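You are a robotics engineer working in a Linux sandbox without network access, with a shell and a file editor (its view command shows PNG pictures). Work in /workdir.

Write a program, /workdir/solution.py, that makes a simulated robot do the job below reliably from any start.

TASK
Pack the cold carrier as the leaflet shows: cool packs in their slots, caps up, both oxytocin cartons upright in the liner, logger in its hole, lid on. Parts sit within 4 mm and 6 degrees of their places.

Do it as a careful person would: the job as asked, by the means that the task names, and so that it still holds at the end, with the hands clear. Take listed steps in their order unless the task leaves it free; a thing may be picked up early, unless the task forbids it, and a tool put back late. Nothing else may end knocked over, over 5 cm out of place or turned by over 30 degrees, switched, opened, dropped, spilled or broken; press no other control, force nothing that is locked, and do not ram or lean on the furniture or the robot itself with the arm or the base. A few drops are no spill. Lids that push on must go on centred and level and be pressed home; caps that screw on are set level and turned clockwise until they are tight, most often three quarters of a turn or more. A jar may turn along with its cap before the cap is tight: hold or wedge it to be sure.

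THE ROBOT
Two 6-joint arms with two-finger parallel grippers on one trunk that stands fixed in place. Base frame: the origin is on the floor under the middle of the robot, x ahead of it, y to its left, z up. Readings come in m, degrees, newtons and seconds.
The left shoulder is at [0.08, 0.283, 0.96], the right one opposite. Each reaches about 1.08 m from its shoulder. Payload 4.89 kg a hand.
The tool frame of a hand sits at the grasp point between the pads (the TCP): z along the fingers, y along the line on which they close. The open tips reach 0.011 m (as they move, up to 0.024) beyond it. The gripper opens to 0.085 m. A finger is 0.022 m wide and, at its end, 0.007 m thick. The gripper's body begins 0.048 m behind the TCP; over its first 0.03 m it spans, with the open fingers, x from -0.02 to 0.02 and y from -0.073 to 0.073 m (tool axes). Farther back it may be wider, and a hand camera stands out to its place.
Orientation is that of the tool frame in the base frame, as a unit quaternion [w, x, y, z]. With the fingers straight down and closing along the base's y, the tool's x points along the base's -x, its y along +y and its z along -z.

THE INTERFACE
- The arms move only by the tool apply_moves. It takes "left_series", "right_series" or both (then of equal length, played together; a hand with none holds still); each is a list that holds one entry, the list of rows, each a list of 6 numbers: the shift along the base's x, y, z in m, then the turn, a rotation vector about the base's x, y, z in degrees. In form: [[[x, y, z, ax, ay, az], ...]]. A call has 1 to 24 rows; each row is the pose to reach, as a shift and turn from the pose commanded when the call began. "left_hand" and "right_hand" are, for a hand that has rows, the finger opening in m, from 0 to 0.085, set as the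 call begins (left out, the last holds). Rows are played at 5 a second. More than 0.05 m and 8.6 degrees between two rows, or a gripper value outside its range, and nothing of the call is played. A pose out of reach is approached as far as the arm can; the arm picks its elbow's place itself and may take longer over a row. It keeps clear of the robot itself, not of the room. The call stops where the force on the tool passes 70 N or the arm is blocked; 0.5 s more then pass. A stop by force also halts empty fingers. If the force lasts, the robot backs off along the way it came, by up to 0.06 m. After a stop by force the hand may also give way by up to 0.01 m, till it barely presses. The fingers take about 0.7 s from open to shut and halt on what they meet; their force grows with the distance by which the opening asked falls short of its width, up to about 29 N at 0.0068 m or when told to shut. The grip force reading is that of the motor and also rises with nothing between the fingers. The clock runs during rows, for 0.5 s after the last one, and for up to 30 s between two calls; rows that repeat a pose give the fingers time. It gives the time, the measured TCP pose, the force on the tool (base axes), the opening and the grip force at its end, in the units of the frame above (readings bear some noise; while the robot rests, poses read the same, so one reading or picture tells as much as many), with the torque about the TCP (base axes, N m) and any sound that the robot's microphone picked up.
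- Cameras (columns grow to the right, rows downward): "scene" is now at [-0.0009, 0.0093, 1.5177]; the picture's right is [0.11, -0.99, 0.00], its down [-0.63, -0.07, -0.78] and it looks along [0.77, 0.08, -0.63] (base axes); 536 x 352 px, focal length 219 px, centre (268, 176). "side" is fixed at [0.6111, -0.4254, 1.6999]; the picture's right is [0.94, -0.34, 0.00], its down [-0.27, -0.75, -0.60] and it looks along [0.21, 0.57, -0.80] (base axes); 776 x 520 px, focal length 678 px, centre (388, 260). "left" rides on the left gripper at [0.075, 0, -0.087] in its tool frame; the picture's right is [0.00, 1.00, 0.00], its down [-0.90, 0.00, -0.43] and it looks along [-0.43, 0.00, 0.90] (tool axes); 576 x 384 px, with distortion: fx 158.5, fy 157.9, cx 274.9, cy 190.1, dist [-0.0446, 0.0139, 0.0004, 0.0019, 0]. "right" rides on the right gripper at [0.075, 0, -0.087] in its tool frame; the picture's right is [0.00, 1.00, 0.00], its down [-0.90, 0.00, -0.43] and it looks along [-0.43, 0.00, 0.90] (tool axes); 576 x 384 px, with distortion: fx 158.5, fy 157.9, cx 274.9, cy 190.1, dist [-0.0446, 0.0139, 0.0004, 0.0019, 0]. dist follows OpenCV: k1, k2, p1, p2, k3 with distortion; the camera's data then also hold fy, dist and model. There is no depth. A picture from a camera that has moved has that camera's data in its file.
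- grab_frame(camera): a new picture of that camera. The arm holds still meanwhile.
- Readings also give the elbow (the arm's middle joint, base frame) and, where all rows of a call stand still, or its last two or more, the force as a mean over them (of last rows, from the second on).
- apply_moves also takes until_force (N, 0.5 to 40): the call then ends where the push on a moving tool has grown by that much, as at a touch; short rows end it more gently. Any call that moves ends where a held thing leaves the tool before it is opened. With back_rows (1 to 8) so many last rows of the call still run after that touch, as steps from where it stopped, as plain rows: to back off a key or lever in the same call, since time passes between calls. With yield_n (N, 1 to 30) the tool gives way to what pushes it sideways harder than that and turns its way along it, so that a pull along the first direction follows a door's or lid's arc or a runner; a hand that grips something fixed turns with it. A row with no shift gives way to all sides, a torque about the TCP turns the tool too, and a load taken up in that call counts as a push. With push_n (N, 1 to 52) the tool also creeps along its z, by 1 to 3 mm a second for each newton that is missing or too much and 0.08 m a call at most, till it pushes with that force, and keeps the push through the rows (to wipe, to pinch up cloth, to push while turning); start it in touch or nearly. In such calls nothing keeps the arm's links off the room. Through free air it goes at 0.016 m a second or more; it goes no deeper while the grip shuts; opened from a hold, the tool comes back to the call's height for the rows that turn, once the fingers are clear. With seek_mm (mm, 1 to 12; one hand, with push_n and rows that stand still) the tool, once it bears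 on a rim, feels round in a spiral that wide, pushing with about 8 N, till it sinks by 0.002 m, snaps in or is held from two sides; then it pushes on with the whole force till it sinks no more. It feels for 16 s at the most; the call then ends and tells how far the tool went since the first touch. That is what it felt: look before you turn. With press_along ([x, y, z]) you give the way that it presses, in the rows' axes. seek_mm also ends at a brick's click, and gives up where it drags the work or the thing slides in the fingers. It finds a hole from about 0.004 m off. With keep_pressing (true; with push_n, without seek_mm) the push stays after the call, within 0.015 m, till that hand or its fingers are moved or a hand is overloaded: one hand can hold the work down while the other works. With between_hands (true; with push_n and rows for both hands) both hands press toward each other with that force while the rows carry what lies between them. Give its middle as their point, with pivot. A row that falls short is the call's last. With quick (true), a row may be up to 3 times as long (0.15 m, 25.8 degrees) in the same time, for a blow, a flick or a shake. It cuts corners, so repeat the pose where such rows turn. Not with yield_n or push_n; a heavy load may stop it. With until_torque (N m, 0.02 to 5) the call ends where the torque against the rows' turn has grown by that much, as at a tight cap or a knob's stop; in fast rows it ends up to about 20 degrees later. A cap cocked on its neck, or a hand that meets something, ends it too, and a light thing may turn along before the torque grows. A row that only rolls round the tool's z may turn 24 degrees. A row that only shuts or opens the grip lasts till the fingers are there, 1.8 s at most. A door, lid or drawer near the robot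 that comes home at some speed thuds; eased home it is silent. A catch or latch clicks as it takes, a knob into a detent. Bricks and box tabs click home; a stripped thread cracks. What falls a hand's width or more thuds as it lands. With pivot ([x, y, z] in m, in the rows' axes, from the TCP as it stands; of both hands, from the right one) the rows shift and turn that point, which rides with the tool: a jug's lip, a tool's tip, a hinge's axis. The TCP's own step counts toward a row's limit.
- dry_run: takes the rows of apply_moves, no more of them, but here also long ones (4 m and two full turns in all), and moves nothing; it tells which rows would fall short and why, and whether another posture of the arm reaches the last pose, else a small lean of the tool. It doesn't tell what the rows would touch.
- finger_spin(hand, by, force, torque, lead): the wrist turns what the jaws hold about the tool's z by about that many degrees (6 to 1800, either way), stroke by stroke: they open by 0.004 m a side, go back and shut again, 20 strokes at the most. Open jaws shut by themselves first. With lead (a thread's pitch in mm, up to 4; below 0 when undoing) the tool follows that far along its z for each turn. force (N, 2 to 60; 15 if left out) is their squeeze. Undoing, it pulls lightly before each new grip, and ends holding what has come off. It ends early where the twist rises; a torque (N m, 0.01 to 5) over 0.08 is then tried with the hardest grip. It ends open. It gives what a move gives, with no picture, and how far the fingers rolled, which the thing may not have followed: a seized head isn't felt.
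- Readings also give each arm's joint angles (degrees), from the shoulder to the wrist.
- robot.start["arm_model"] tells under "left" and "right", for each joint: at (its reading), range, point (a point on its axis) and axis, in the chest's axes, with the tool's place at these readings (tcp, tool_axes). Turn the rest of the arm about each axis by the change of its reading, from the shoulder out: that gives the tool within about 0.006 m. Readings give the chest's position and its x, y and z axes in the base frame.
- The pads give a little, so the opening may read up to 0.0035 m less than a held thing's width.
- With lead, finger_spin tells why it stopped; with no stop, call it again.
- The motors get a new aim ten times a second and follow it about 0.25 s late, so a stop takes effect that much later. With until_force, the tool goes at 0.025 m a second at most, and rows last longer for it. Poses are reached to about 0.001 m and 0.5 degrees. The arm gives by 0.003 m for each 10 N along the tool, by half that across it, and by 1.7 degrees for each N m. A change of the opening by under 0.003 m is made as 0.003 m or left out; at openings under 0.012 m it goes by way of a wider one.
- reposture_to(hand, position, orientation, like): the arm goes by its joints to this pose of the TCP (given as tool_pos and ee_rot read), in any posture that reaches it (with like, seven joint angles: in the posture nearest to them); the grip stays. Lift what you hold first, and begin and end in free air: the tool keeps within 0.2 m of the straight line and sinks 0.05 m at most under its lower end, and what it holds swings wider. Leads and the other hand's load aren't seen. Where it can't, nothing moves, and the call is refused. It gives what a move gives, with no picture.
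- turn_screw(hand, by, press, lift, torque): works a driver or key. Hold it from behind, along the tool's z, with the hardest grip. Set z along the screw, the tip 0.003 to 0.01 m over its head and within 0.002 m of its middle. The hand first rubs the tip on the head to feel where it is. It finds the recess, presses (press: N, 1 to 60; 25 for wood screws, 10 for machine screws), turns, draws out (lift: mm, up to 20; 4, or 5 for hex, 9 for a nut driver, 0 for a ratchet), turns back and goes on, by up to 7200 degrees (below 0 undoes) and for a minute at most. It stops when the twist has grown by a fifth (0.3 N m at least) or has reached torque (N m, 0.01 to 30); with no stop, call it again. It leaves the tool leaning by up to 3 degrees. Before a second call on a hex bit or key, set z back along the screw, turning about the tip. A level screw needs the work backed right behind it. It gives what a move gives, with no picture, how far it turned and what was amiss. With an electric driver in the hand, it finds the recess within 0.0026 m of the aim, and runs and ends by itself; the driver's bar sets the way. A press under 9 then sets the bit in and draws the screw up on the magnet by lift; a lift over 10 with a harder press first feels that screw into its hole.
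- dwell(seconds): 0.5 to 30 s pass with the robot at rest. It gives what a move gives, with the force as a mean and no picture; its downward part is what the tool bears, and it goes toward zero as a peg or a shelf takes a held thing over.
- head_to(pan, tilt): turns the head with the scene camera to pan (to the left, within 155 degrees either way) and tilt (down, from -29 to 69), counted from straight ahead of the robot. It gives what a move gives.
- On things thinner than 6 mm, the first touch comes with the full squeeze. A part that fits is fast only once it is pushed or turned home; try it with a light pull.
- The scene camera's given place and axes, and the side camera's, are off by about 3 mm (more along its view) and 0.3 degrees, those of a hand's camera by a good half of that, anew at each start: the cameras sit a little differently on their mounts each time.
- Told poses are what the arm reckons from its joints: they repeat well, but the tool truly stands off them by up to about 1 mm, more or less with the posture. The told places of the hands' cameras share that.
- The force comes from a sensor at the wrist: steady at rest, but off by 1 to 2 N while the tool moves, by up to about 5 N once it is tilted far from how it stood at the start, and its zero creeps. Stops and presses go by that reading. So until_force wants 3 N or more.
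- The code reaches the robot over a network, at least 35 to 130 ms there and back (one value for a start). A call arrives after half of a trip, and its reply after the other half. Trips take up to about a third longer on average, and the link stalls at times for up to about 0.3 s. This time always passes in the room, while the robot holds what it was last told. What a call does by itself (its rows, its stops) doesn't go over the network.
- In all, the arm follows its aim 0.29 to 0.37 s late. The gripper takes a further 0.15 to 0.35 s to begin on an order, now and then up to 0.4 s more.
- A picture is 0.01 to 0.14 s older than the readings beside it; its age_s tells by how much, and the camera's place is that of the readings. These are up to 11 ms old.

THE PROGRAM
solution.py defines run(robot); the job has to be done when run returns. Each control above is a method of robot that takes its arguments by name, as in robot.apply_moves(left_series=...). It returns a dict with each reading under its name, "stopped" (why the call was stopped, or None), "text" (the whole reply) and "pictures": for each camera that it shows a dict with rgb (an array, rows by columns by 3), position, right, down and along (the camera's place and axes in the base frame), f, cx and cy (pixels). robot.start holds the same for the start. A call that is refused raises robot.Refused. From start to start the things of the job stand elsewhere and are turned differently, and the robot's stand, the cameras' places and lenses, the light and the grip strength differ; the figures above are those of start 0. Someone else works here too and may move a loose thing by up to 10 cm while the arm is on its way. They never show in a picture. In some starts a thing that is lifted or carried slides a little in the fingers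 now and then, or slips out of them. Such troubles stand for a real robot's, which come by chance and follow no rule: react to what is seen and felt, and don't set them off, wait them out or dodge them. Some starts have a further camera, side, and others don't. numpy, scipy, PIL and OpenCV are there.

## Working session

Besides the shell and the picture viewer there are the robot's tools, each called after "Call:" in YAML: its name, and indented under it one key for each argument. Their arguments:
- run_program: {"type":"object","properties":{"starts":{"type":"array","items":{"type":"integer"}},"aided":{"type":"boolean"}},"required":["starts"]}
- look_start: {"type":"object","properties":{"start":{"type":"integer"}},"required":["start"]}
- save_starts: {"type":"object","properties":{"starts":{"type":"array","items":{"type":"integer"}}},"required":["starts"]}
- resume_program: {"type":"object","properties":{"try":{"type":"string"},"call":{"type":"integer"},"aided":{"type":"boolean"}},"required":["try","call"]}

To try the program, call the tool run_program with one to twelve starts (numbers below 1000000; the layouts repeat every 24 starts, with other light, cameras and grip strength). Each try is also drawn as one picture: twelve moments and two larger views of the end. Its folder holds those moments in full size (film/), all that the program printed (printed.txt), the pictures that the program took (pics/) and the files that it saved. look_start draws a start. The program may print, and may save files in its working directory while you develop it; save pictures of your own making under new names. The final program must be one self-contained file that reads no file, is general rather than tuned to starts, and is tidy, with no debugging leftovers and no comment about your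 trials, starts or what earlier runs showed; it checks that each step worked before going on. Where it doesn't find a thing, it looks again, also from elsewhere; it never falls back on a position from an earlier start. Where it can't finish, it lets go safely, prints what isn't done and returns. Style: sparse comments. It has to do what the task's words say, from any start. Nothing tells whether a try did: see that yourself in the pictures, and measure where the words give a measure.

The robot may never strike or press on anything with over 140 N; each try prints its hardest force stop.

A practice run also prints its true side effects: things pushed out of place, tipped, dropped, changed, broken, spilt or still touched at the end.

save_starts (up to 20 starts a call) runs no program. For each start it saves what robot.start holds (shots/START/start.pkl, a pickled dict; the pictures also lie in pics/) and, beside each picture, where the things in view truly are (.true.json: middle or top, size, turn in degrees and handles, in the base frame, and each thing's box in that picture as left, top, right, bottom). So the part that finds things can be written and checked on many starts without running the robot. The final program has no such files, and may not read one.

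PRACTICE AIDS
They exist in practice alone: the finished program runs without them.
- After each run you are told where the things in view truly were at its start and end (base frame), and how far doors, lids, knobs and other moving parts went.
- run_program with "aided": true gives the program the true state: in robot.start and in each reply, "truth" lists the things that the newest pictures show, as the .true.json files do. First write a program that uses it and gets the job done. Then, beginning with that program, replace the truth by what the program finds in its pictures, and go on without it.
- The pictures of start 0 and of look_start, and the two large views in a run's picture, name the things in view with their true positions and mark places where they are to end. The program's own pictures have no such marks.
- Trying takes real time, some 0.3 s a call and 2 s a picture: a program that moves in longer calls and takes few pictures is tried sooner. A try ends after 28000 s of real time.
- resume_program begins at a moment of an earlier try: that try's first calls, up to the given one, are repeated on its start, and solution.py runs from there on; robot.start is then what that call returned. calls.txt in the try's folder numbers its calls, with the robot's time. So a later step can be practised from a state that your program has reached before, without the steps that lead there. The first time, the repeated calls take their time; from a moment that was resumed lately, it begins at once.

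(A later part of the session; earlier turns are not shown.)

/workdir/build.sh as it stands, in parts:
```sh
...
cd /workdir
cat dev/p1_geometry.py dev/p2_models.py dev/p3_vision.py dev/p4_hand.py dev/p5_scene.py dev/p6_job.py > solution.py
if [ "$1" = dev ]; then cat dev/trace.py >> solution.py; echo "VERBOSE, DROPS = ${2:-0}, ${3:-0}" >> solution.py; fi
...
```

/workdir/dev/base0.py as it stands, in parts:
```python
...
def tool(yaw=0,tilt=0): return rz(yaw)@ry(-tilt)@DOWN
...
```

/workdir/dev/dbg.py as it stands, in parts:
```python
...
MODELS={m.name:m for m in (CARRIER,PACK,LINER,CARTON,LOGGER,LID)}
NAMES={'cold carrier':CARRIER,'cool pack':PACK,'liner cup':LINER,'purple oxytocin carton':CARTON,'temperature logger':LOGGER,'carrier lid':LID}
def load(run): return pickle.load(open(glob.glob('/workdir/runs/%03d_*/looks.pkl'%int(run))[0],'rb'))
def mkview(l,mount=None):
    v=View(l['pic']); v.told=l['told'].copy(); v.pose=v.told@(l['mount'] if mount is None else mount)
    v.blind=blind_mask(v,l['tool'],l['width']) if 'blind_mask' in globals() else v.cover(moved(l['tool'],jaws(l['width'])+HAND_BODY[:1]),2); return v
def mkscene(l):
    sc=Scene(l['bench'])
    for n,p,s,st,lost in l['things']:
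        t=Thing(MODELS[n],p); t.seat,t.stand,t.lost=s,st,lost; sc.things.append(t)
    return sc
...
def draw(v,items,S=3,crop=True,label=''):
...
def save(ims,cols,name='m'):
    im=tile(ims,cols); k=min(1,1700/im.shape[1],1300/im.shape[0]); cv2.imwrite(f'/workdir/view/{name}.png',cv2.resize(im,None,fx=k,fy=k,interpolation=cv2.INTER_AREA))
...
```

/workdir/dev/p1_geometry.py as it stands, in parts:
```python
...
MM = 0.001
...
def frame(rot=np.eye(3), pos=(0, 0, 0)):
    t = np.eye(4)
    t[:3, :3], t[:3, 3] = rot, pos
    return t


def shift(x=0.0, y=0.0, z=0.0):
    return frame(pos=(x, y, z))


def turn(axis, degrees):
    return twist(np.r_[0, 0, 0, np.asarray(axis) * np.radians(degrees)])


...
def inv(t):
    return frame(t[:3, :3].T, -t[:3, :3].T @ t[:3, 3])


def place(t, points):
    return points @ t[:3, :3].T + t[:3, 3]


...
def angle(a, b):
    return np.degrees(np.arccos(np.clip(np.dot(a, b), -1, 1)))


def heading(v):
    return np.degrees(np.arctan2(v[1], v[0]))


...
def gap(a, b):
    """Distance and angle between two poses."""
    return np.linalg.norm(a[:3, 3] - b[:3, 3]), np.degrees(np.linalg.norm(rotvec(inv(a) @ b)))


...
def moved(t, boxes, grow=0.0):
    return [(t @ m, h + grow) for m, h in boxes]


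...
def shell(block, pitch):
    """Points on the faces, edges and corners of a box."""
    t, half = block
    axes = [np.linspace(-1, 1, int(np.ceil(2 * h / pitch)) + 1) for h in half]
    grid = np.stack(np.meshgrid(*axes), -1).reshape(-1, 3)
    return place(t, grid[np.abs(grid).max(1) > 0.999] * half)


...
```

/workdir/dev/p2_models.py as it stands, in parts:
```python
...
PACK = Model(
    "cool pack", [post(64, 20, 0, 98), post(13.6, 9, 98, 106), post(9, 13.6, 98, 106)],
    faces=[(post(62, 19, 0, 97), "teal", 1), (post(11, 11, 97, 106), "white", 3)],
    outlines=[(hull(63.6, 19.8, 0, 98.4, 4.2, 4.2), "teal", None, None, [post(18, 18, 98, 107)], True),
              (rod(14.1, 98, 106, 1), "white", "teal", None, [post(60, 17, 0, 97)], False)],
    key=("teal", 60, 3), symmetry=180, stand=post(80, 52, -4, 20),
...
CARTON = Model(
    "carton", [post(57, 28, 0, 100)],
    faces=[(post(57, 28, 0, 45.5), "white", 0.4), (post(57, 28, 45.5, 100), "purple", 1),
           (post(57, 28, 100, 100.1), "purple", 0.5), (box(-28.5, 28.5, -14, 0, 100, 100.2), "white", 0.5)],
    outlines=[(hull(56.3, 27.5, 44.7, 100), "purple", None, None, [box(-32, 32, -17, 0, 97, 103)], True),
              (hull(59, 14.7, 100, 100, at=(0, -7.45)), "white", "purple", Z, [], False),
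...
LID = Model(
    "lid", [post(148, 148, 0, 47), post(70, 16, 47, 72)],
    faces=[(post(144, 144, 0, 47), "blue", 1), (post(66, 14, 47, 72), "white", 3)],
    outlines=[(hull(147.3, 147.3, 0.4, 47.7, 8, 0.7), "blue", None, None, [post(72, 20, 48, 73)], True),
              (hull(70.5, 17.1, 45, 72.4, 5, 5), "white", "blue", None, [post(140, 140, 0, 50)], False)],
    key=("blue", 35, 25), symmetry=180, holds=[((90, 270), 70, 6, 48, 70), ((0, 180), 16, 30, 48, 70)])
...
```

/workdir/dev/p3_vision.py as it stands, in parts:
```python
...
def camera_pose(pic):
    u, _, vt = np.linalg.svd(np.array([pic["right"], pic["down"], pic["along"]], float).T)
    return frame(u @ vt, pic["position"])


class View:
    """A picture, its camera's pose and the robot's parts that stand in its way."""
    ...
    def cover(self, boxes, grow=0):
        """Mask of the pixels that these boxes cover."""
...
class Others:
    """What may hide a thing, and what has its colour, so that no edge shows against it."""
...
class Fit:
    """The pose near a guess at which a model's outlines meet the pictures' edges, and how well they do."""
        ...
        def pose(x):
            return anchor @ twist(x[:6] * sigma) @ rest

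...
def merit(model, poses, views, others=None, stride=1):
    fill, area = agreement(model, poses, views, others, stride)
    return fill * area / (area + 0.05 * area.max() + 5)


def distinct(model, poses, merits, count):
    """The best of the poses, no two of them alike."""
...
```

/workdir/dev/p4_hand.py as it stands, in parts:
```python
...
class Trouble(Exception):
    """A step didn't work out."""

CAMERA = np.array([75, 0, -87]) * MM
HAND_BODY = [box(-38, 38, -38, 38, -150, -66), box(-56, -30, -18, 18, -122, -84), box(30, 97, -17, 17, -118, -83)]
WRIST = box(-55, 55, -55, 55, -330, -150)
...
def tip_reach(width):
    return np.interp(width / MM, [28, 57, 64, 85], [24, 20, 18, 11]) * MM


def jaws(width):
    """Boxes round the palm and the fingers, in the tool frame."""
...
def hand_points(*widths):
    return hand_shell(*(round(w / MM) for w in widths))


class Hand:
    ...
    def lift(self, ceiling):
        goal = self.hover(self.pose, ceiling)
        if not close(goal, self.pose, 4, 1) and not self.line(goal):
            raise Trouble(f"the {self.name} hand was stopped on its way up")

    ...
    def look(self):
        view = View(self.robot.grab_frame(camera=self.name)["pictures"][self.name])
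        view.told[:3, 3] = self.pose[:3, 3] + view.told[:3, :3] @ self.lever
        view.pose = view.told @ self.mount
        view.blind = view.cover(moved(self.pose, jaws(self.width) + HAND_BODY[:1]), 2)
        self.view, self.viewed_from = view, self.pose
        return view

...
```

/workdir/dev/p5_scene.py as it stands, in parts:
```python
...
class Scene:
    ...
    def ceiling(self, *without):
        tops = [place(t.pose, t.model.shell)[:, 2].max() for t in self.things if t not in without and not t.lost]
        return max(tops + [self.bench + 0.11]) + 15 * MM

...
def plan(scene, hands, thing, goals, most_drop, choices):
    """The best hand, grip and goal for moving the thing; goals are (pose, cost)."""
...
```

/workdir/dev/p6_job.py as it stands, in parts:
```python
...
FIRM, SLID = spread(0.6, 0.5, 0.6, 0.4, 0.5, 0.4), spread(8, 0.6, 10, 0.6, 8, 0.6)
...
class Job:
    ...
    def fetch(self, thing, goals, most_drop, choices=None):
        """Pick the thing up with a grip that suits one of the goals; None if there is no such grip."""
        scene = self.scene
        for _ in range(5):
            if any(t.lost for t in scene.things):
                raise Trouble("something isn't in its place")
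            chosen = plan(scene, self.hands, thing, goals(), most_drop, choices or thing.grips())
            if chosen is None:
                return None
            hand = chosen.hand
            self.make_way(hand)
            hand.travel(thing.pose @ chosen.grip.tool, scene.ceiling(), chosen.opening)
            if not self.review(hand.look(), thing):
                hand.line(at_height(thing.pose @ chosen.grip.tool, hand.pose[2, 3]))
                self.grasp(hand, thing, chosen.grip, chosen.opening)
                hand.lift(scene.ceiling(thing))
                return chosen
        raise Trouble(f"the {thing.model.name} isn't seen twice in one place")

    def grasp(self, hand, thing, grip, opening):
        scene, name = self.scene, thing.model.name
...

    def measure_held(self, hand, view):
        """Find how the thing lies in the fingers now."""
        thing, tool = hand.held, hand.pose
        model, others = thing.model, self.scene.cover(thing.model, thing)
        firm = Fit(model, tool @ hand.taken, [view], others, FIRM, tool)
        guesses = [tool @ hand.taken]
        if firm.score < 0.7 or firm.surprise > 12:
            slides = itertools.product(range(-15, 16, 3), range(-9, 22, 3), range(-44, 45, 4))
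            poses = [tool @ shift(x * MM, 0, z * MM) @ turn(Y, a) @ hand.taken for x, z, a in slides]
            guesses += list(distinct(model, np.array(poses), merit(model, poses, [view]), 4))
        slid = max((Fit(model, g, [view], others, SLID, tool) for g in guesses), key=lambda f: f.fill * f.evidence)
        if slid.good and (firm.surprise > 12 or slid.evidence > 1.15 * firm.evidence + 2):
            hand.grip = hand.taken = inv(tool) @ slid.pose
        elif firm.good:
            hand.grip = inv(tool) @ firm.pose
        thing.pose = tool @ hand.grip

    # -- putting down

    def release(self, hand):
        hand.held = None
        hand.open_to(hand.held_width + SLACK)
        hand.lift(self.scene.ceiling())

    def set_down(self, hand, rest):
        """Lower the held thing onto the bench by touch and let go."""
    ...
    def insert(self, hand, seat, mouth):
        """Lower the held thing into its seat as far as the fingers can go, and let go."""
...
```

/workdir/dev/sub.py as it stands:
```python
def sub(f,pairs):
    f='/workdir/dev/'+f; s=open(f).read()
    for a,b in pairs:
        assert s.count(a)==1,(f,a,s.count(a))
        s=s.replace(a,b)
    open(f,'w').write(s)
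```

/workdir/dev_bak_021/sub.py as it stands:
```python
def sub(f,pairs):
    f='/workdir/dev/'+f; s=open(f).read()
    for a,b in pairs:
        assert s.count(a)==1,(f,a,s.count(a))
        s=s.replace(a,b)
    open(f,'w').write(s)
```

View /workdir/view/m.png

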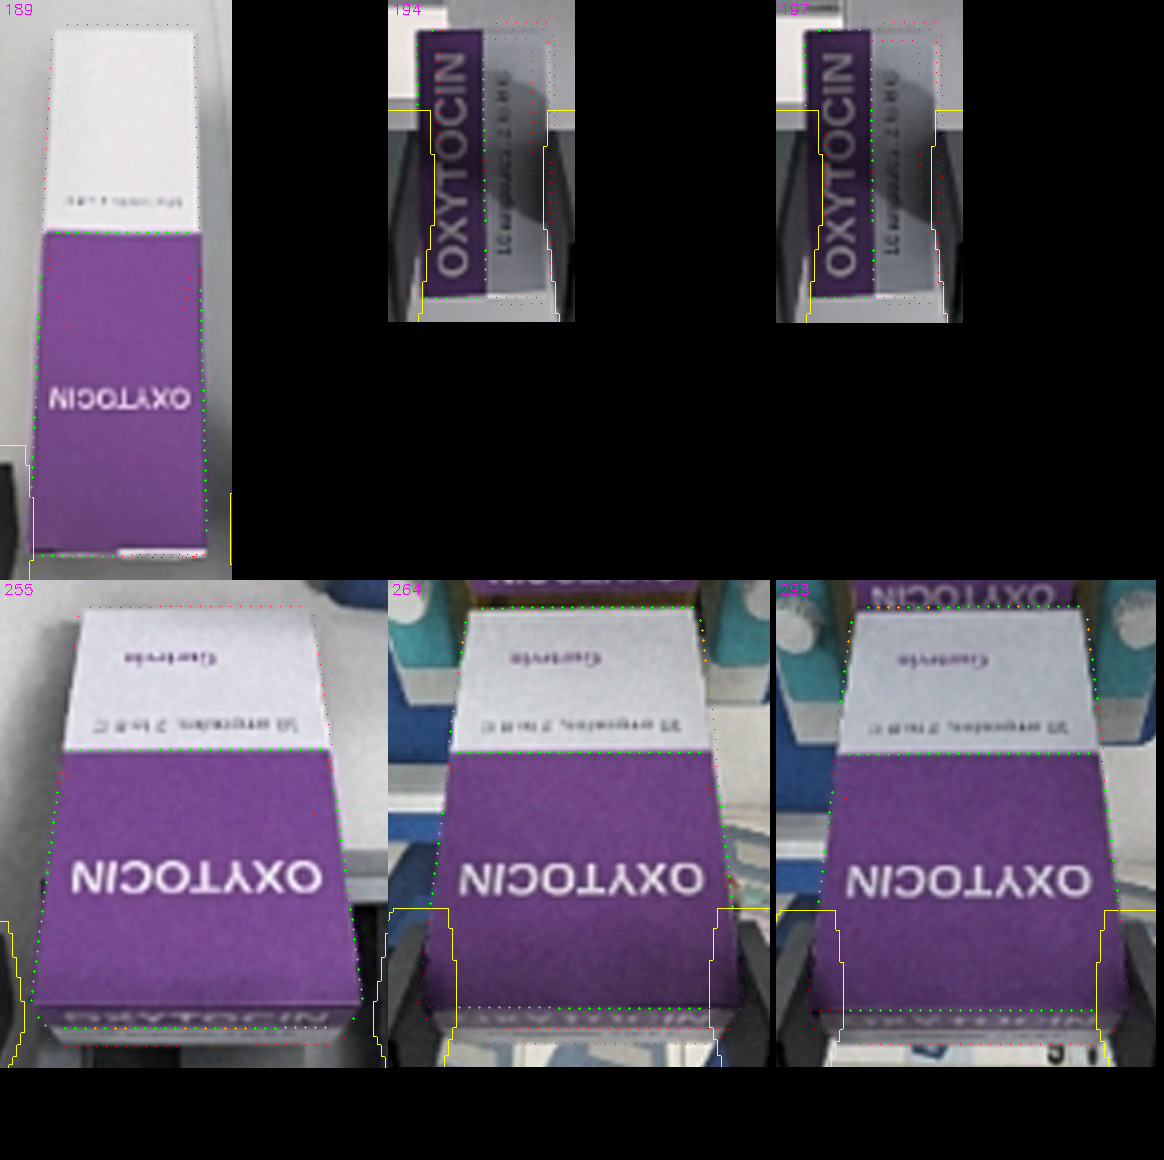

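```bash
cd /workdir && cat > /tmp/c.py <<'E'
import sys; sys.argv=['x']
exec(open('/workdir/dev/dbg.py').read())
from PIL import Image
def pic(n):
    f=glob.glob('/workdir/runs/022_start61/pics/%d_*.png'%n)[0]
    d=json.load(open(f[:-4]+'.json')); d['rgb']=np.array(Image.open(f).convert('RGB')); return d
CAM=frame(np.array([[0,1,0],[-.9,0,-.43],[-.43,0,.9]]).T/np.array([1,np.hypot(.9,.43),np.hypot(.9,.43)]),CAMERA)
print(sorted(int(f.split('/')[-1].split('_')[0]) for f in glob.glob('/workdir/runs/022_start61/pics/[23]*_*.png')))
ims=[]
taken=shift(-5.6*MM,0,5.8*MM)@turn(Y,35)@turn(Y,180)@turn(Z,90)@shift(z=-.1)
def d(r): return '%s ax %.1f'%(place(r,0.1*Z)*1e3,np.degrees(np.arctan2(-r[0,2],-r[2,2])))
for n in (260,262,264,271,277,279,285,292,298):
    v=View(pic(n)); tool=v.pose@inv(CAM); v.blind=v.cover(moved(tool,jaws(.055)+HAND_BODY[:1]),2)
    model=CARTON; others=Others()
    firm = Fit(model, tool @ taken, [v], others, FIRM, tool)
    guesses=[tool@taken]
    if firm.score < 0.7 or firm.surprise > 12:
        slides = itertools.product(range(-15, 16, 3), range(-9, 22, 3), range(-44, 45, 4))
        poses = [tool @ shift(x * MM, 0, z * MM) @ turn(Y, a) @ taken for x, z, a in slides]
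        guesses += list(distinct(model, np.array(poses), merit(model, poses, [v]), 4))
    fs=[Fit(model, g, [v], others, SLID, tool) for g in guesses]
    slid=max(fs,key=lambda f:f.fill*f.evidence)
    print(n,'lean %.1f'%angle(tool[:3,2],-Z),tool[:3,3]*1e3,'firm',d(inv(tool)@firm.pose),'ev %.0f sur %.0f sc %.2f'%(firm.evidence,firm.surprise,firm.score),'slid',d(inv(tool)@slid.pose),'ev %.0f'%slid.evidence,len(fs))
    if slid.good and (firm.surprise > 12 or slid.evidence > 1.15 * firm.evidence + 2): taken=inv(tool)@slid.pose; print('   took')
    ims.append(draw(v,[(CARTON,slid.pose,Others())],4,label=str(n)))
save(ims,3)
E
python /tmp/c.py
```

```text
[204, 208, 210, 213, 215, 223, 225, 228, 232, 235, 243, 245, 248, 252, 255, 260, 262, 264, 271, 277, 279, 285, 292, 298, 304, 310, 318, 324, 327, 329, 333, 337, 340, 344, 347, 353, 357, 360, 364, 366, 371, 375, 378, 382, 385, 391, 398]
260 lean 33.8 [ 778.96   47.69 1084.72] firm [-5.56 -0.14  7.77] ax 35.4 ev 65 sur 12 sc 0.92 slid [-6.81 -0.22 13.67] ax 36.0 ev 47 1
262 lean 34.7 [ 779.25   46.86 1072.87] firm [-5.46 -0.06  7.78] ax 35.1 ev 69 sur 12 sc 0.90 slid [-6.12 -0.16 12.62] ax 35.2 ev 50 1
264 lean 34.2 [ 778.42   47.64 1075.64] firm [-5.48 -0.13  7.82] ax 35.2 ev 67 sur 12 sc 0.92 slid [-16.73   0.59  28.27] ax 56.6 ev 64 5
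   took
271 lean 34.2 [ 778.29   47.82 1075.87] firm [-16.8    0.72  28.31] ax 56.5 ev 61 sur 0 sc 0.66 slid [-16.78   0.82  28.35] ax 56.7 ev 68 5
277 lean 33.6 [ 776.81   47.61 1075.94] firm [-16.99   0.51  28.45] ax 55.5 ev 59 sur 5 sc 0.63 slid [-15.72   0.6   25.83] ax 53.3 ev 61 5
279 lean 27.7 [ 780.87   47.77 1076.8 ] firm [-16.83   0.73  28.4 ] ax 56.2 ev 55 sur 1 sc 0.66 slid [-7.57 -0.05 12.69] ax 36.8 ev 54 5
285 lean 27.7 [ 782.08   46.92 1077.23] firm [-16.84   0.91  28.49] ax 56.2 ev 56 sur 1 sc 0.65 slid [-7.84  0.2  14.77] ax 36.4 ev 56 5
292 lean 27.7 [ 780.99   46.71 1077.24] firm [-16.88   0.89  28.31] ax 56.2 ev 58 sur 1 sc 0.64 slid [-8.7   0.73 15.78] ax 37.4 ev 64 5
298 lean 27.4 [ 780.97   48.79 1077.11] firm [-16.86   0.71  28.35] ax 56.2 ev 56 sur 1 sc 0.65 slid [-7.48 -0.02 11.43] ax 37.1 ev 62 5
```

View /workdir/view/m.png

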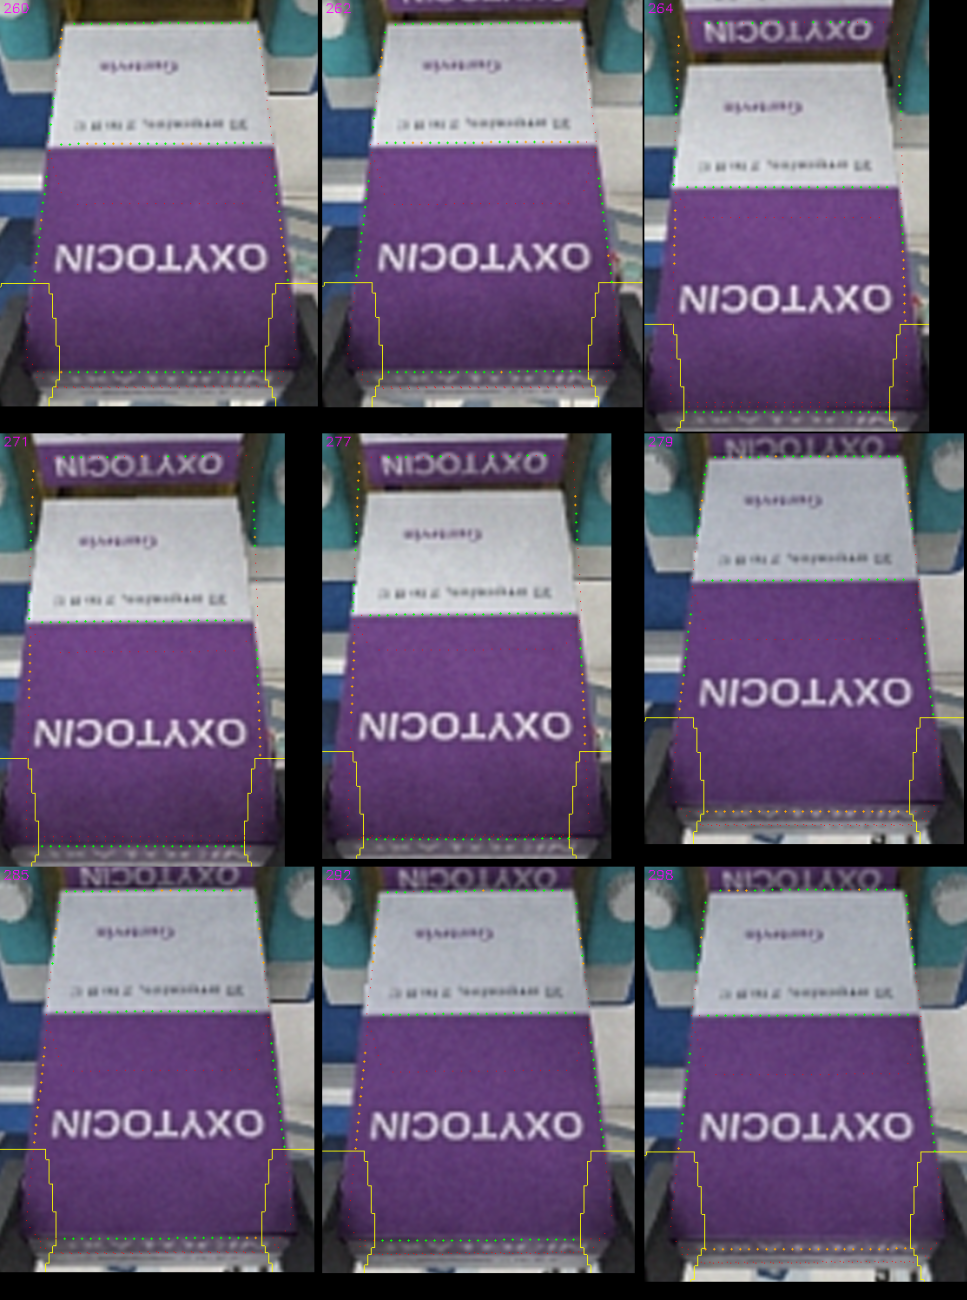

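```bash
cd /workdir && cat > dev/mkheld.py <<'E'
exec(open('/workdir/dev/dbg.py').read())
out=[]
for f in sorted(glob.glob('/workdir/runs/0*/looks.pkl')):
    run=f.split('/')[-2]
    if int(run[:3])<15: continue
    L=pickle.load(open(f,'rb')); prev=None
    for l in L:
        if l['held'] is None: prev=None if prev and prev[0]==l['hand'] else prev; continue
        n,p=l['things'][l['held']][:2]; model=MODELS[n]; pose=l['tool']@l['grip']
        c=place(pose,model.middle); ts=[t for t in l['truth'] if NAMES.get(t['name']) is model]
        if not ts: continue
        t=min(ts,key=lambda t:np.linalg.norm(np.array(t['centre'])-c))
        if prev!=(l['hand'],l['held']): out.append([]); prev=(l['hand'],l['held'])
        l=dict(l,truth=t,run=run); l['pic']=dict(l['pic'],rgb=cv2.imencode('.png',l['pic']['rgb'])[1]); out[-1].append(l)
pickle.dump(out,open('/tmp/held.pkl','wb'))
import collections
print(len(out),sum(map(len,out)),collections.Counter((s[0]['things'][s[0]['held']][0],abs(np.degrees(np.arctan2(-s[0]['grip'][0,2],-s[0]['grip'][2,2])))>32) for s in out)); print(out[0][0]['truth'])
E
python dev/mkheld.py; ls -la /tmp/held.pkl
```

```text
445 928 Counter({('cool pack', np.False_): 188, ('carton', np.False_): 72, ('cool pack', np.True_): 44, ('liner', np.False_): 42, ('logger', np.False_): 40, ('lid', np.False_): 40, ('carton', np.True_): 13, ('liner', np.True_): 3, ('logger', np.True_): 2, ('lid', np.True_): 1})
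{'name': 'cool pack', 'centre': [0.785, 0.091, 1.028], 'size': [0.064, 0.02, 0.106], 'yaw': -83.0, 'tilt': 1, 'foot_top_z': [0.975, 1.081]}
-rw-r--r-- 1 agent agent 301605761 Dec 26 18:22 /tmp/held.pkl
```

```bash
cd /workdir && cat > dev/theld.py <<'E'
exec(open('/workdir/dev/dbg.py').read())
import types
S=pickle.load(open('/tmp/held.pkl','rb'))
def old(self, hand, view):
        thing, tool = hand.held, hand.pose
        model, others = thing.model, self.scene.cover(thing.model, thing)
        firm = Fit(model, tool @ hand.taken, [view], others, FIRM, tool)
        guesses = [tool @ hand.taken]
        if firm.score < 0.7 or firm.surprise > 12:
            slides = itertools.product(range(-15, 16, 3), range(-9, 22, 3), range(-44, 45, 4))
            poses = [tool @ shift(x * MM, 0, z * MM) @ turn(Y, a) @ hand.taken for x, z, a in slides]
            guesses += list(distinct(model, np.array(poses), merit(model, poses, [view]), 4))
        slid = max((Fit(model, g, [view], others, SLID, tool) for g in guesses), key=lambda f: f.fill * f.evidence)
        if slid.good and (firm.surprise > 12 or slid.evidence > 1.15 * firm.evidence + 2):
            hand.grip = hand.taken = inv(tool) @ slid.pose
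        elif firm.good:
            hand.grip = inv(tool) @ firm.pose
        thing.pose = tool @ hand.grip
        return slid.good or firm.good
rule={'old':old,'new':Job.measure_held}[sys.argv[1]]
modes=sys.argv[2].split(','); stride=int(sys.argv[3]); verbose=len(sys.argv)>4
for mode in modes:
    rng=np.random.default_rng(1); res=[]; t0=time.time()
    for k,seq in enumerate(S):
        l=seq[0]; model=MODELS[l['things'][l['held']][0]]; g=l['grip']; ax=np.degrees(np.arctan2(-g[0,2],-g[2,2]))
        dz,da,dx={'none':(0,0,0),'z':(rng.uniform(2,9),rng.normal()*1.5,rng.normal()),'turn':(rng.uniform(0,6),rng.choice([-1,1])*rng.uniform(4,30),rng.normal()*2),'swing':(rng.uniform(0,6),rng.choice([-1,1])*rng.uniform(45,90),rng.normal()*2)}[mode]
        if k%stride and not (abs(ax)>32 and model is not PACK): continue
        if mode=='swing' and (model is LID or abs(ax-da)>60 and abs(ax+da)>60): continue
        if mode=='swing' and abs(ax-da)>60: da=-da
        if model is LID: da/=3
        piv=shift(z=tip_reach(l['width'])-8*MM)
        hand=types.SimpleNamespace(taken=inv(shift(dx*MM,0,dz*MM)@piv@turn(Y,da)@inv(piv))@g); hand.grip=hand.taken
        for i,l in enumerate(seq[:4]):
            l=dict(l,pic=dict(l['pic'],rgb=cv2.imdecode(l['pic']['rgb'],1))); v=mkview(l); sc=mkscene(l)
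            hand.held=sc.things[l['held']]; hand.pose=l['tool']; hand.width=l['width']; hand.held_width=l['width']
            ok=rule(types.SimpleNamespace(scene=sc),hand,v); p=hand.held.pose; t=l['truth']
            e=np.linalg.norm((place(p,model.middle)-t['centre'])*1e3+(0,0,0.9)); tl=abs(angle(p[:3,2],Z)-t['tilt'])
            if i==min(len(seq),4)-1 or not ok:
                res.append((e,tl,ok))
                if verbose and (not ok or e>4 or tl>3.5): print('  ',mode,k,l['run'],l['call'],model.name,'ax %.0f da %.0f dz %.0f'%(ax,da,dz),'err %.1f tilt %.1f'%(e,tl),'' if ok else 'UNSEEN',flush=True)
                break
    r=np.array(res,float); bad=(r[:,0]>4)|(r[:,1]>3.5)
    print(sys.argv[1],mode,'n',len(r),'median %.2f'%np.median(r[:,0]),'wrong&accepted',int((bad&(r[:,2]>0)).sum()),'wrong&unseen',int((bad&(r[:,2]==0)).sum()),'right&unseen',int((~bad&(r[:,2]==0)).sum()),'%.0fs'%(time.time()-t0),flush=True)
E
(python dev/theld.py old none,swing 1 v > /tmp/h1.txt 2>&1 & timeout 570 python dev/theld.py old z,turn 3 v > /tmp/h2.txt 2>&1; sleep 1); grep -v "swing [0-9]" /tmp/h1.txt; cat /tmp/h2.txt
```

```text
   none 104 016_start10 175 cool pack ax 55 da 0 dz 0 err 8.5 tilt 179.6 
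   none 105 016_start10 222 cool pack ax 0 da 0 dz 0 err 7.7 tilt 179.9 UNSEEN
   none 106 016_start10 302 cool pack ax -0 da 0 dz 0 err 8.2 tilt 178.7 
   none 107 016_start10 402 cool pack ax 0 da 0 dz 0 err 8.0 tilt 179.6 UNSEEN
   none 136 016_start30 130 cool pack ax 130 da 0 dz 0 err 4.4 tilt 69.7 
   none 163 018_start22 189 carton ax -15 da 0 dz 0 err 4.5 tilt 2.7 
   none 168 018_start27 63 cool pack ax 90 da 0 dz 0 err 8.9 tilt 0.4 
   none 169 018_start27 78 cool pack ax 5 da 0 dz 0 err 7.2 tilt 179.6 
   none 177 018_start27 292 cool pack ax 45 da 0 dz 0 err 8.4 tilt 179.9 
   none 178 018_start27 320 cool pack ax -140 da 0 dz 0 err 2.5 tilt 5.9 
   none 183 018_start29 131 cool pack ax 135 da 0 dz 0 err 9.4 tilt 0.2 
   none 184 018_start29 145 cool pack ax 35 da 0 dz 0 err 8.9 tilt 178.7 
   none 230 019_start29 359 carton ax 55 da 0 dz 0 err 43.5 tilt 154.7 
   none 231 019_start29 410 carton ax 40 da 0 dz 0 err 43.0 tilt 178.7 
   none 240 019_start31 186 carton ax 55 da 0 dz 0 err 44.1 tilt 160.9 
   none 241 019_start31 419 carton ax -20 da 0 dz 0 err 22.4 tilt 153.7 
   none 249 019_start32 238 carton ax 52 da 0 dz 0 err 43.7 tilt 163.0 
   none 260 019_start33 218 carton ax 50 da 0 dz 0 err 2.2 tilt 0.6 UNSEEN
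   none 272 020_start33 260 carton ax 35 da 0 dz 0 err 8.1 tilt 1.8 
old none n 445 median 1.33 wrong&accepted 16 wrong&unseen 2 right&unseen 1 98s
   z 105 016_start10 224 cool pack ax 0 da 2 dz 4 err 12.1 tilt 177.9 
   z 168 018_start27 63 cool pack ax 90 da -0 dz 3 err 8.9 tilt 0.9 
   z 177 018_start27 292 cool pack ax 45 da -1 dz 3 err 8.4 tilt 179.7 
   z 183 018_start29 131 cool pack ax 135 da -0 dz 3 err 7.4 tilt 0.2 
   z 222 019_start29 193 cool pack ax 65 da -2 dz 6 err 3.1 tilt 5.0 
   z 230 019_start29 359 carton ax 55 da -1 dz 2 err 43.5 tilt 154.7 
   z 231 019_start29 410 carton ax 40 da -3 dz 9 err 45.1 tilt 163.1 
   z 240 019_start31 186 carton ax 55 da -2 dz 5 err 44.5 tilt 152.7 
   z 249 019_start32 238 carton ax 52 da -0 dz 3 err 43.7 tilt 163.0 
   z 272 020_start33 260 carton ax 35 da -3 dz 4 err 8.2 tilt 1.7 
old z n 161 median 1.56 wrong&accepted 10 wrong&unseen 0 right&unseen 0 73s
   turn 105 016_start10 222 cool pack ax 0 da 21 dz 3 err 12.7 tilt 159.0 UNSEEN
   turn 129 016_start29 341 cool pack ax -120 da 16 dz 5 err 0.8 tilt 3.9 
   turn 168 018_start27 63 cool pack ax 90 da 5 dz 1 err 8.9 tilt 0.8 
   turn 177 018_start27 292 cool pack ax 45 da -19 dz 3 err 8.4 tilt 179.7 
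   turn 183 018_start29 131 cool pack ax 135 da -22 dz 4 err 8.1 tilt 0.0 
   turn 222 019_start29 193 cool pack ax 65 da 18 dz 6 err 3.6 tilt 7.1 
   turn 230 019_start29 359 carton ax 55 da -13 dz 2 err 43.5 tilt 154.7 
   turn 231 019_start29 410 carton ax 40 da 16 dz 2 err 43.4 tilt 178.6 
   turn 240 019_start31 186 carton ax 55 da 10 dz 4 err 44.1 tilt 160.9 
   turn 242 019_start31 550 carton ax -155 da 27 dz 2 err 20.3 tilt 26.4 UNSEEN
   turn 249 019_start32 238 carton ax 52 da -12 dz 4 err 43.7 tilt 163.0 
   turn 260 019_start33 213 carton ax 50 da -9 dz 3 err 56.2 tilt 49.1 UNSEEN
   turn 272 020_start33 260 carton ax 35 da -9 dz 2 err 5.0 tilt 9.1 
old turn n 161 median 1.51 wrong&accepted 10 wrong&unseen 3 right&unseen 0 72s
```

```bash
cd /workdir && grep "swing" /tmp/h1.txt | tail -1; cat > /tmp/d.py <<'E'
exec(open('/workdir/dev/dbg.py').read())
S=pickle.load(open('/tmp/held.pkl','rb'))
ims=[]
def d(r): return '%s ax %.1f'%(place(r,0.1*Z)*1e3,np.degrees(np.arctan2(-r[0,2],-r[2,2])))
for k in (260,272,163):
  for l in S[k][:2]:
    l=dict(l,pic=dict(l['pic'],rgb=cv2.imdecode(l['pic']['rgb'],1))); v=mkview(l); sc=mkscene(l); th=sc.things[l['held']]; tool=l['tool']; o=sc.cover(CARTON,th)
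    print(k,l['truth'])
    for a in (0,180):
        g=tool@S[k][0]['grip']@turn(Z,a)
        f=Fit(CARTON,g,[v],o,FIRM,tool); s=Fit(CARTON,f.pose,[v],o,SLID,tool)
        for x in (f,s): print('  ',a,d(inv(tool)@x.pose),'fill %.2f sup %.2f ev %.0f sur %.0f'%(x.fill,x.support,x.evidence,x.surprise),(place(x.pose,CARTON.middle)-l['truth']['centre'])*1e3,'yaw %.0f'%heading(x.pose[:3,0]))
        if a==0: ims.append(draw(v,[(CARTON,s.pose,o)],4,label=str(k)))
save(ims,3)
E
python /tmp/d.py
```

```text
   swing 300 020_start36 289 logger ax 20 da 74 dz 1 err 28.2 tilt 52.5 
260 {'name': 'purple oxytocin carton', 'centre': [0.818, 0.052, 1.058], 'size': [0.057, 0.028, 0.1], 'yaw': 85.0, 'tilt': 58, 'foot_top_z': [1.019, 1.098]}
   0 [-10.39  -0.96  11.47] ax 50.3 fill 0.45 sup 0.32 ev 26 sur 15 [-45.86   2.57 -24.1 ] yaw 86
   0 [-11.33  -1.    14.57] ax 56.0 fill 0.44 sup 0.33 ev 48 sur 2 [-47.9    2.5  -25.11] yaw 86
   180 [-10.56  -1.19  11.2 ] ax 50.3 fill 0.42 sup 0.00 ev 4 sur 14 [-46.02   2.58 -23.8 ] yaw -94
   180 [-16.3   -0.93  15.53] ax 63.0 fill 0.48 sup 0.00 ev 29 sur 6 [-49.91   3.72 -20.95] yaw -94
260 {'name': 'purple oxytocin carton', 'centre': [0.772, 0.055, 1.025], 'size': [0.057, 0.028, 0.1], 'yaw': 87.0, 'tilt': 2, 'foot_top_z': [0.974, 1.075]}
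   0 [-10.1    2.12  11.18] ax 50.5 fill 0.50 sup 0.27 ev 12 sur 27 [-45.27   8.45  25.38] yaw 85
   0 [-19.54   3.24  27.02] ax 65.2 fill 0.57 sup 0.31 ev 24 sur 12 [-43.05   9.69  20.13] yaw 84
   180 [-10.78   2.03  11.18] ax 50.2 fill 0.54 sup 0.00 ev 5 sur 33 [-44.4    8.85  25.09] yaw -96
   180 [-20.97   2.88  18.88] ax 55.6 fill 0.63 sup 0.37 ev 26 sur 7 [-37.33  10.04  20.45] yaw -96
272 {'name': 'purple oxytocin carton', 'centre': [0.771, 0.057, 1.036], 'size': [0.057, 0.028, 0.1], 'yaw': 87.0, 'tilt': 1, 'foot_top_z': [0.985, 1.086]}
   0 [-11.64   0.11  11.56] ax 34.3 fill 0.94 sup 0.57 ev 40 sur 26 [ 2.82 -0.05 -3.75] yaw 87
   0 [-15.71   0.57  17.43] ax 37.2 fill 0.91 sup 0.79 ev 62 sur 2 [ 7.02  0.47 -6.2 ] yaw 87
   180 [-12.29  -0.01   8.97] ax 35.2 fill 0.96 sup 1.00 ev 78 sur 1 [ 1.04  0.05 -1.25] yaw -93
   180 [-12.7   -0.06   9.48] ax 35.6 fill 0.96 sup 1.00 ev 79 sur 0 [ 1.36  0.11 -1.44] yaw -93
272 {'name': 'purple oxytocin carton', 'centre': [0.765, 0.056, 1.028], 'size': [0.057, 0.028, 0.1], 'yaw': 86.0, 'tilt': 3, 'foot_top_z': [0.977, 1.079]}
   0 [-11.56  -0.05  11.57] ax 34.3 fill 0.94 sup 0.45 ev 45 sur 26 [ 2.51 -0.04 -3.21] yaw 86
   0 [-15.53  -0.07  17.12] ax 37.1 fill 0.93 sup 0.66 ev 63 sur 2 [ 6.51 -0.6  -5.27] yaw 86
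   180 [-12.15  -0.22   8.71] ax 35.2 fill 0.96 sup 1.00 ev 82 sur 1 [ 0.47 -0.03 -0.61] yaw -94
   180 [-12.22  -0.28   8.8 ] ax 35.2 fill 0.96 sup 1.00 ev 82 sur 0 [ 0.52 -0.08 -0.64] yaw -94
163 {'name': 'purple oxytocin carton', 'centre': [0.763, 0.067, 1.032], 'size': [0.057, 0.028, 0.1], 'yaw': -102.0, 'tilt': 2, 'foot_top_z': [0.982, 1.083]}
   0 [2.41 1.06 5.24] ax -14.3 fill 0.76 sup 0.77 ev 40 sur 12 [ 2.04 -0.5  -1.63] yaw -102
   0 [0.56 1.04 7.61] ax -13.6 fill 0.79 sup 1.00 ev 53 sur 0 [ 1.91 -1.04 -4.38] yaw -102
   180 [ 2.92 -0.16  4.08] ax -14.4 fill 0.31 sup 0.48 ev 13 sur 3 [ 0.83 -0.17 -0.38] yaw 78
   180 [ 14.63   3.24 -25.71] ax -14.8 fill 0.51 sup 0.63 ev 24 sur 44 [ 4.51  2.26 31.44] yaw 77
163 {'name': 'purple oxytocin carton', 'centre': [0.759, 0.068, 1.026], 'size': [0.057, 0.028, 0.1], 'yaw': -102.0, 'tilt': 3, 'foot_top_z': [0.974, 1.077]}
   0 [2.53 1.02 5.33] ax -14.3 fill 0.75 sup 0.91 ev 36 sur 12 [ 2.12 -0.17 -2.2 ] yaw -102
   0 [0.89 1.   7.28] ax -13.6 fill 0.78 sup 0.95 ev 47 sur 0 [ 1.87 -0.66 -4.48] yaw -102
   180 [ 2.88 -0.26  4.09] ax -14.4 fill 0.29 sup 0.42 ev 11 sur 3 [ 0.82  0.08 -0.9 ] yaw 78
   180 [ 3.18 -0.65 -1.  ] ax -12.9 fill 0.43 sup 0.43 ev 14 sur 1 [0.18 0.72 4.12] yaw 78
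```

View /workdir/view/m.png

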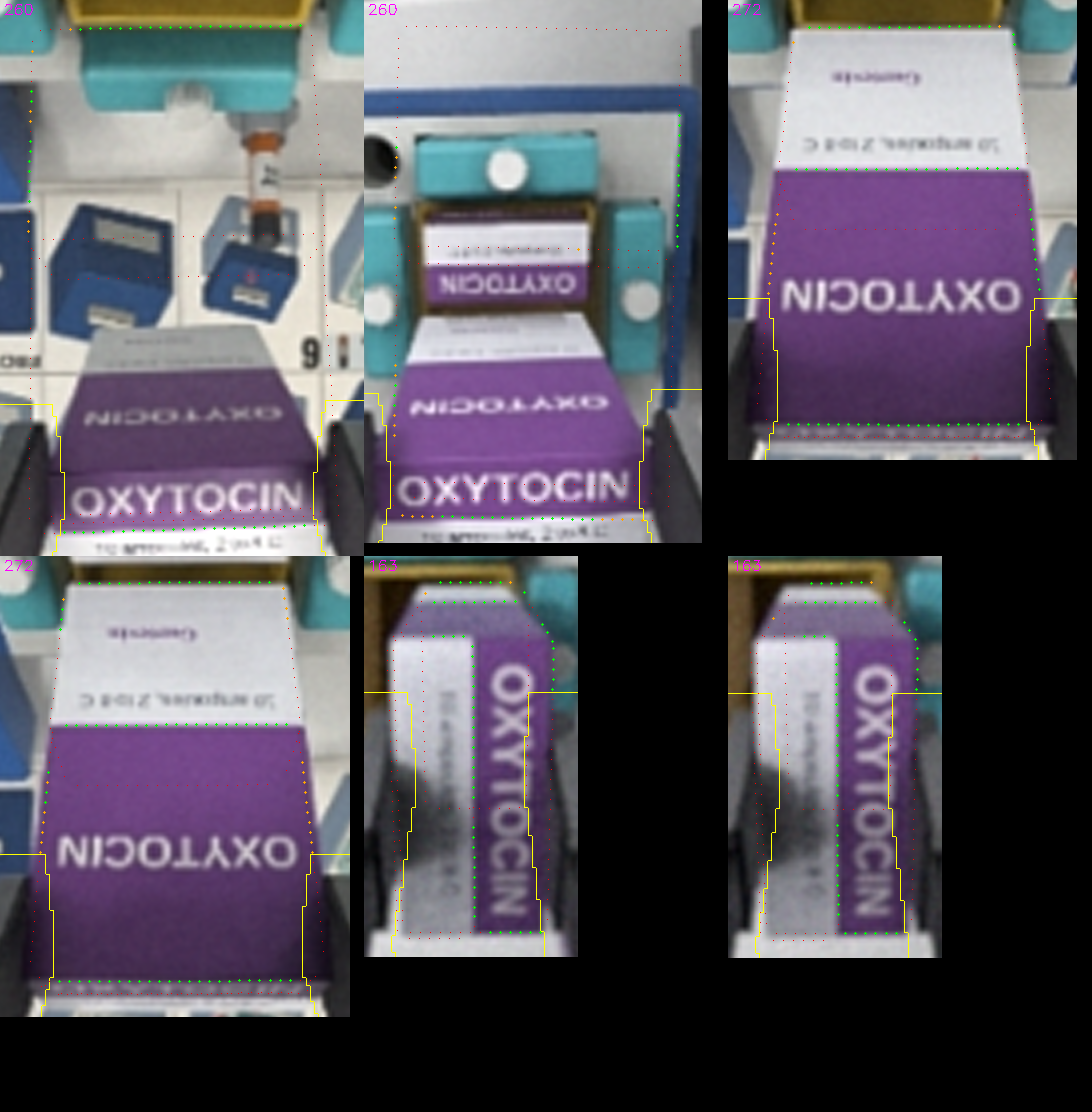

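```bash
cd /workdir && python - <<'E'
import sys; sys.path.insert(0,'/workdir/dev')
from sub import sub
s=open('/workdir/dev/p6_job.py').read()
a=s.index('    def measure_held'); b=s.index('    # -- putting down')
sub('p6_job.py',[(s[a:b],'''    def measure_held(self, hand, view):
        """Find how the thing lies in the fingers now. One that has swung far needs a new plan."""
        thing, tool, before = hand.held, hand.pose, hand.grip
        model, others = thing.model, self.scene.cover(thing.model, thing)
        firm = Fit(model, tool @ hand.taken, [view], others, FIRM, tool)
        guesses = [tool @ hand.taken]
        if firm.score < 0.7 or firm.surprise > 12:
            lever = place(inv(PADS) @ hand.taken, model.middle)
            for swing in (0, -heading(lever[::-2])):
                slides = itertools.product(range(-15, 16, 3), range(-9, 22, 3), range(-44, 45, 4))
                poses = [tool @ PADS @ shift(x * MM, 0, z * MM) @ turn(Y, swing + a) @ inv(PADS) @ hand.taken
                         for x, z, a in slides]
                guesses += list(distinct(model, np.array(poses), merit(model, poses, [view]), 3))
        slid = max((Fit(model, g @ turn(Z, a), [view], others, SLID, tool) for g in guesses for a in model.twins),
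                   key=lambda f: f.fill * f.evidence / (1 + gap(f.pose, firm.pose)[1] / 2000))
        if slid.good and (not firm.good or slid.evidence > (1 if firm.surprise > 12 else 1.15) * firm.evidence + 2):
            hand.grip = hand.taken = inv(tool) @ slid.pose
        elif firm.good:
            hand.grip = inv(tool) @ firm.pose
        thing.pose = tool @ hand.grip
        if gap(hand.grip, before)[1] > 25 or not (slid.good or firm.good or firm.fill > 0.7):
            raise Trouble(f"the {model.name} has turned in the fingers")

'''),
("""                hand.lift(scene.ceiling(thing))
                return chosen
""","""                hand.lift(scene.ceiling(thing))
                if not thing.upright:
                    self.measure_held(hand, hand.look())
                return chosen
""")])
sub('p4_hand.py',[("CAMERA = np.array([75, 0, -87]) * MM\n","CAMERA, PADS = np.array([75, 0, -87]) * MM, shift(z=12 * MM)\n")])
s=open('/workdir/dev/theld.py').read()
s=s.replace("rule={'old':old,'new':Job.measure_held}[sys.argv[1]]","""def new(self,hand,view):
    b=hand.grip
    try: Job.measure_held(self,hand,view); return True
    except Trouble: return gap(hand.grip,b)[1]>25
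rule={'old':old,'new':new}[sys.argv[1]]
SKIP={104,105,106,107,136,168,169,177,183,184,230,231,240,241,242,249}""").replace("if k%stride and","if k in SKIP or k%stride and").replace("if mode=='swing' and (model is LID or abs(ax-da)>60 and abs(ax+da)>60): continue\n        if mode=='swing' and abs(ax-da)>60: da=-da","if mode=='swing' and (model is LID or abs(ax)>40): continue\n        if mode=='swing': da=ax-np.sign(da)*rng.uniform(40,55)")
open('/workdir/dev/theld.py','w').write(s)
E
(python dev/theld.py new none 1 v > /tmp/h1.txt 2>&1;  python dev/theld.py new swing 3 v >> /tmp/h1.txt 2>&1 ) & timeout 570 python dev/theld.py new z,turn 3 v > /tmp/h2.txt 2>&1; wait; cat /tmp/h1.txt; cat /tmp/h2.txt
```

```text
   none 162 018_start22 172 carton ax -90 da 0 dz 0 err 1.9 tilt 4.6 
   none 163 018_start22 189 carton ax -15 da 0 dz 0 err 4.5 tilt 2.7 
   none 178 018_start27 320 cool pack ax -140 da 0 dz 0 err 2.5 tilt 5.9 
new none n 429 median 1.28 wrong&accepted 3 wrong&unseen 0 right&unseen 0 108s
new swing n 109 median 1.37 wrong&accepted 0 wrong&unseen 0 right&unseen 0 76s
   z 222 019_start29 193 cool pack ax 65 da -2 dz 6 err 3.9 tilt 9.0 
new z n 152 median 1.45 wrong&accepted 1 wrong&unseen 0 right&unseen 0 111s
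   turn 222 019_start29 193 cool pack ax 65 da 18 dz 6 err 3.6 tilt 7.1 
new turn n 152 median 1.44 wrong&accepted 1 wrong&unseen 0 right&unseen 0 112s
```

```bash
cd /workdir && cat > /tmp/e.py <<'E'
exec(open('/workdir/dev/dbg.py').read())
d=json.load(open('/workdir/runs/023_start58/pics/003_scene.json')); P=camera_pose(d)
def ray(u,v): return P[:3,:3]@np.array([(u/2-d['cx'])/d['f'],(v/2-d['cy'])/d['f'],1])
e=P[:3,3]
for name,b,t in (('tower front right',(325,657),(225,463)),('tower front left',(188,692),(3,493)),('cabinet front left',(586,588),(603,424))):
    r=ray(*b); p=e-r*e[2]/r[2]; r=ray(*t); s=(p-e)[:2]@r[:2]/(r[:2]@r[:2]); print(name,p,e+s*r)
CAM=frame(np.array([[0,1,0],[-.9,0,-.43],[-.43,0,.9]]).T/np.array([1,np.hypot(.9,.43),np.hypot(.9,.43)]),CAMERA)
for f in sorted(glob.glob('/workdir/runs/022_start61/pics/*_left.json')):
    t=camera_pose(json.load(open(f)))@inv(CAM); pts=place(t,np.vstack([hand_points(.085),shell(WRIST,.03)])); m=pts[:,1]>0.38
    if m.any() and pts[m,2].min()<1.15: print(f[-13:],t[:3,3],pts[m,2].min())
E
python /tmp/e.py; ls runs/022_start61/film
```

```text
tower front right [0.81 0.47 0.  ] [0.82 0.47 0.86]
tower front left [0.82 0.86 0.  ] [0.82 0.86 0.88]
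cabinet front left [ 0.81 -0.43  0.  ] [ 0.81 -0.43  0.79]
232_left.json [0.87 0.28 1.01] 1.0089417749043301
235_left.json [0.87 0.28 0.91] 0.9070553808834593
252_left.json [0.86 0.24 1.  ] 1.1208031488674
255_left.json [0.86 0.24 0.91] 1.030259711127032
00_0s.png
01_31s.png
02_61s.png
03_108s.png
04_139s.png
05_180s.png
06_229s.png
07_288s.png
08_363s.png
09_499s.png
10_617s.png
11_734s.png
```

```bash
cd /workdir && sed -n 80,140p dev/trace.py | cut -c1-220
```

```text
    _S['rel'] = _S['call']; _p('release', h.held.model.name, (inv(j.scene.carrier.pose) @ h.pose @ h.grip)[:3, 3] * 1e3); _rel(j, h)
Job.release = _release
_wrap(Job, 'press', lambda r, dt, *a: _p('pressed'))
_wrap(Job, 'seek', lambda r, dt, j, t, *a: _p('sought', t.model.name))
_Ji = Job.__init__
def _ji(s, r): _Ji(s, r); _S['job'] = s
Job.__init__ = _ji
_run = run
def run(robot):
    _S['verbose'] = VERBOSE
    try: _run(_Robot(robot))
    except Exception: _p(traceback.format_exc()); print(traceback.format_exc()[-600:])
    _p('end')
    pickle.dump(_S['looks'], open('looks.pkl', 'wb'))

# ---- injected drops
_inj = dict(rng=None, seen=set())
_play = Hand.play
def _play2(h, poses, width=None, **o):
    if 0 < DROPS < 100 and h.held and not o and _S.get('carry') and len(poses) > 1 and (id(h.held) not in _inj['seen']):
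        _inj['seen'].add(id(h.held))
        if _inj['rng'] is None: _inj['rng'] = np.random.default_rng(int(abs(h.pose[:3, 3]).sum() * 1e4) + DROPS)
        r = _inj['rng']
        if r.random() < {PACK: 0.25, LINER: 0.6, CARTON: 0.45, LOGGER: 0.6, LID: 0.6}[h.held.model]:
            k = int(r.integers(0, len(poses) - 1))
            _p('NOTE INJECT drop', h.held.model.name, k, len(poses))
            if k: _play(h, poses[:k])
            return _play(h, poses[k:k + 3], h.held_width + 0.012)
    return _play(h, poses, width, **o)
Hand.play = _play2
_app = Job.approach
def _approach(j, h, s):
    _S['carry'] = True
    if DROPS >= 100 and id(h.held) not in _inj['seen']:
        _inj['seen'].add(id(h.held))
        if _inj['rng'] is None: _inj['rng'] = np.random.default_rng(int(abs(h.pose[:3, 3]).sum() * 1e4) + DROPS)
        r = _inj['rng']; sc = j.scene; t = h.held
        if r.random() < {PACK: 0.25, LINER: 0.6, CARTON: 0.45, LOGGER: 0.7, LID: 0.0}[t.model]:
            blocks = Boxes(sc.blocks(t)); best = []
            for _ in range(1500):
                xy = r.uniform((0.68, -0.2), (0.9, 0.2)); tilt = {PACK: 28, CARTON: 30, LINER: 50, LOGGER: 30}[t.model]
                p = shift(*xy, 0.9) @ turn(Z, r.uniform(0, 360)) @ turn(X, tilt) @ shift(*-t.model.middle)
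                p = raised(p, sc.bench + 0.004 - place(p, t.model.shell)[:, 2].min()); tool = p @ inv(h.grip)
                land = at_height(p, sc.bench) ; land = frame(pos=land[:3, 3]) @ turn(Z, heading(p[:3, 0])) @ shift(0, -0.01, 0.03) @ turn(X, 90)
                pts = place(land, t.model.shell)
                if h.strain(tool, sc.obstacles(t)) < 9 and h.strain(raised(tool, 0.12)) < 9 and pts[:, 0].min() > 0.64 and pts[:, 1].min() > -0.2:
                    best.append((min(blocks.room(np.vstack([pts, place(p, t.model.shell)]), 0.015), sc.obstacles(t).room(place(tool, hand_points(h.width + 0.012)), 0.015)), len(best), tool))
            if best and max(best)[0] > 0.002:
                _p('NOTE INJECT topple', t.model.name, max(best)[0])
                tool = max(best)[2]; j.make_way(h); h.travel(tool, sc.ceiling(t)); h.line(tool)
                h.held = None; h.open_to(h.held_width + 0.018); h.play([h.pose] * 4); t.lost = True
                raise Trouble('injected')
    try: return _app(j, h, s)
    finally: _S['carry'] = False
Job.approach = _approach
```

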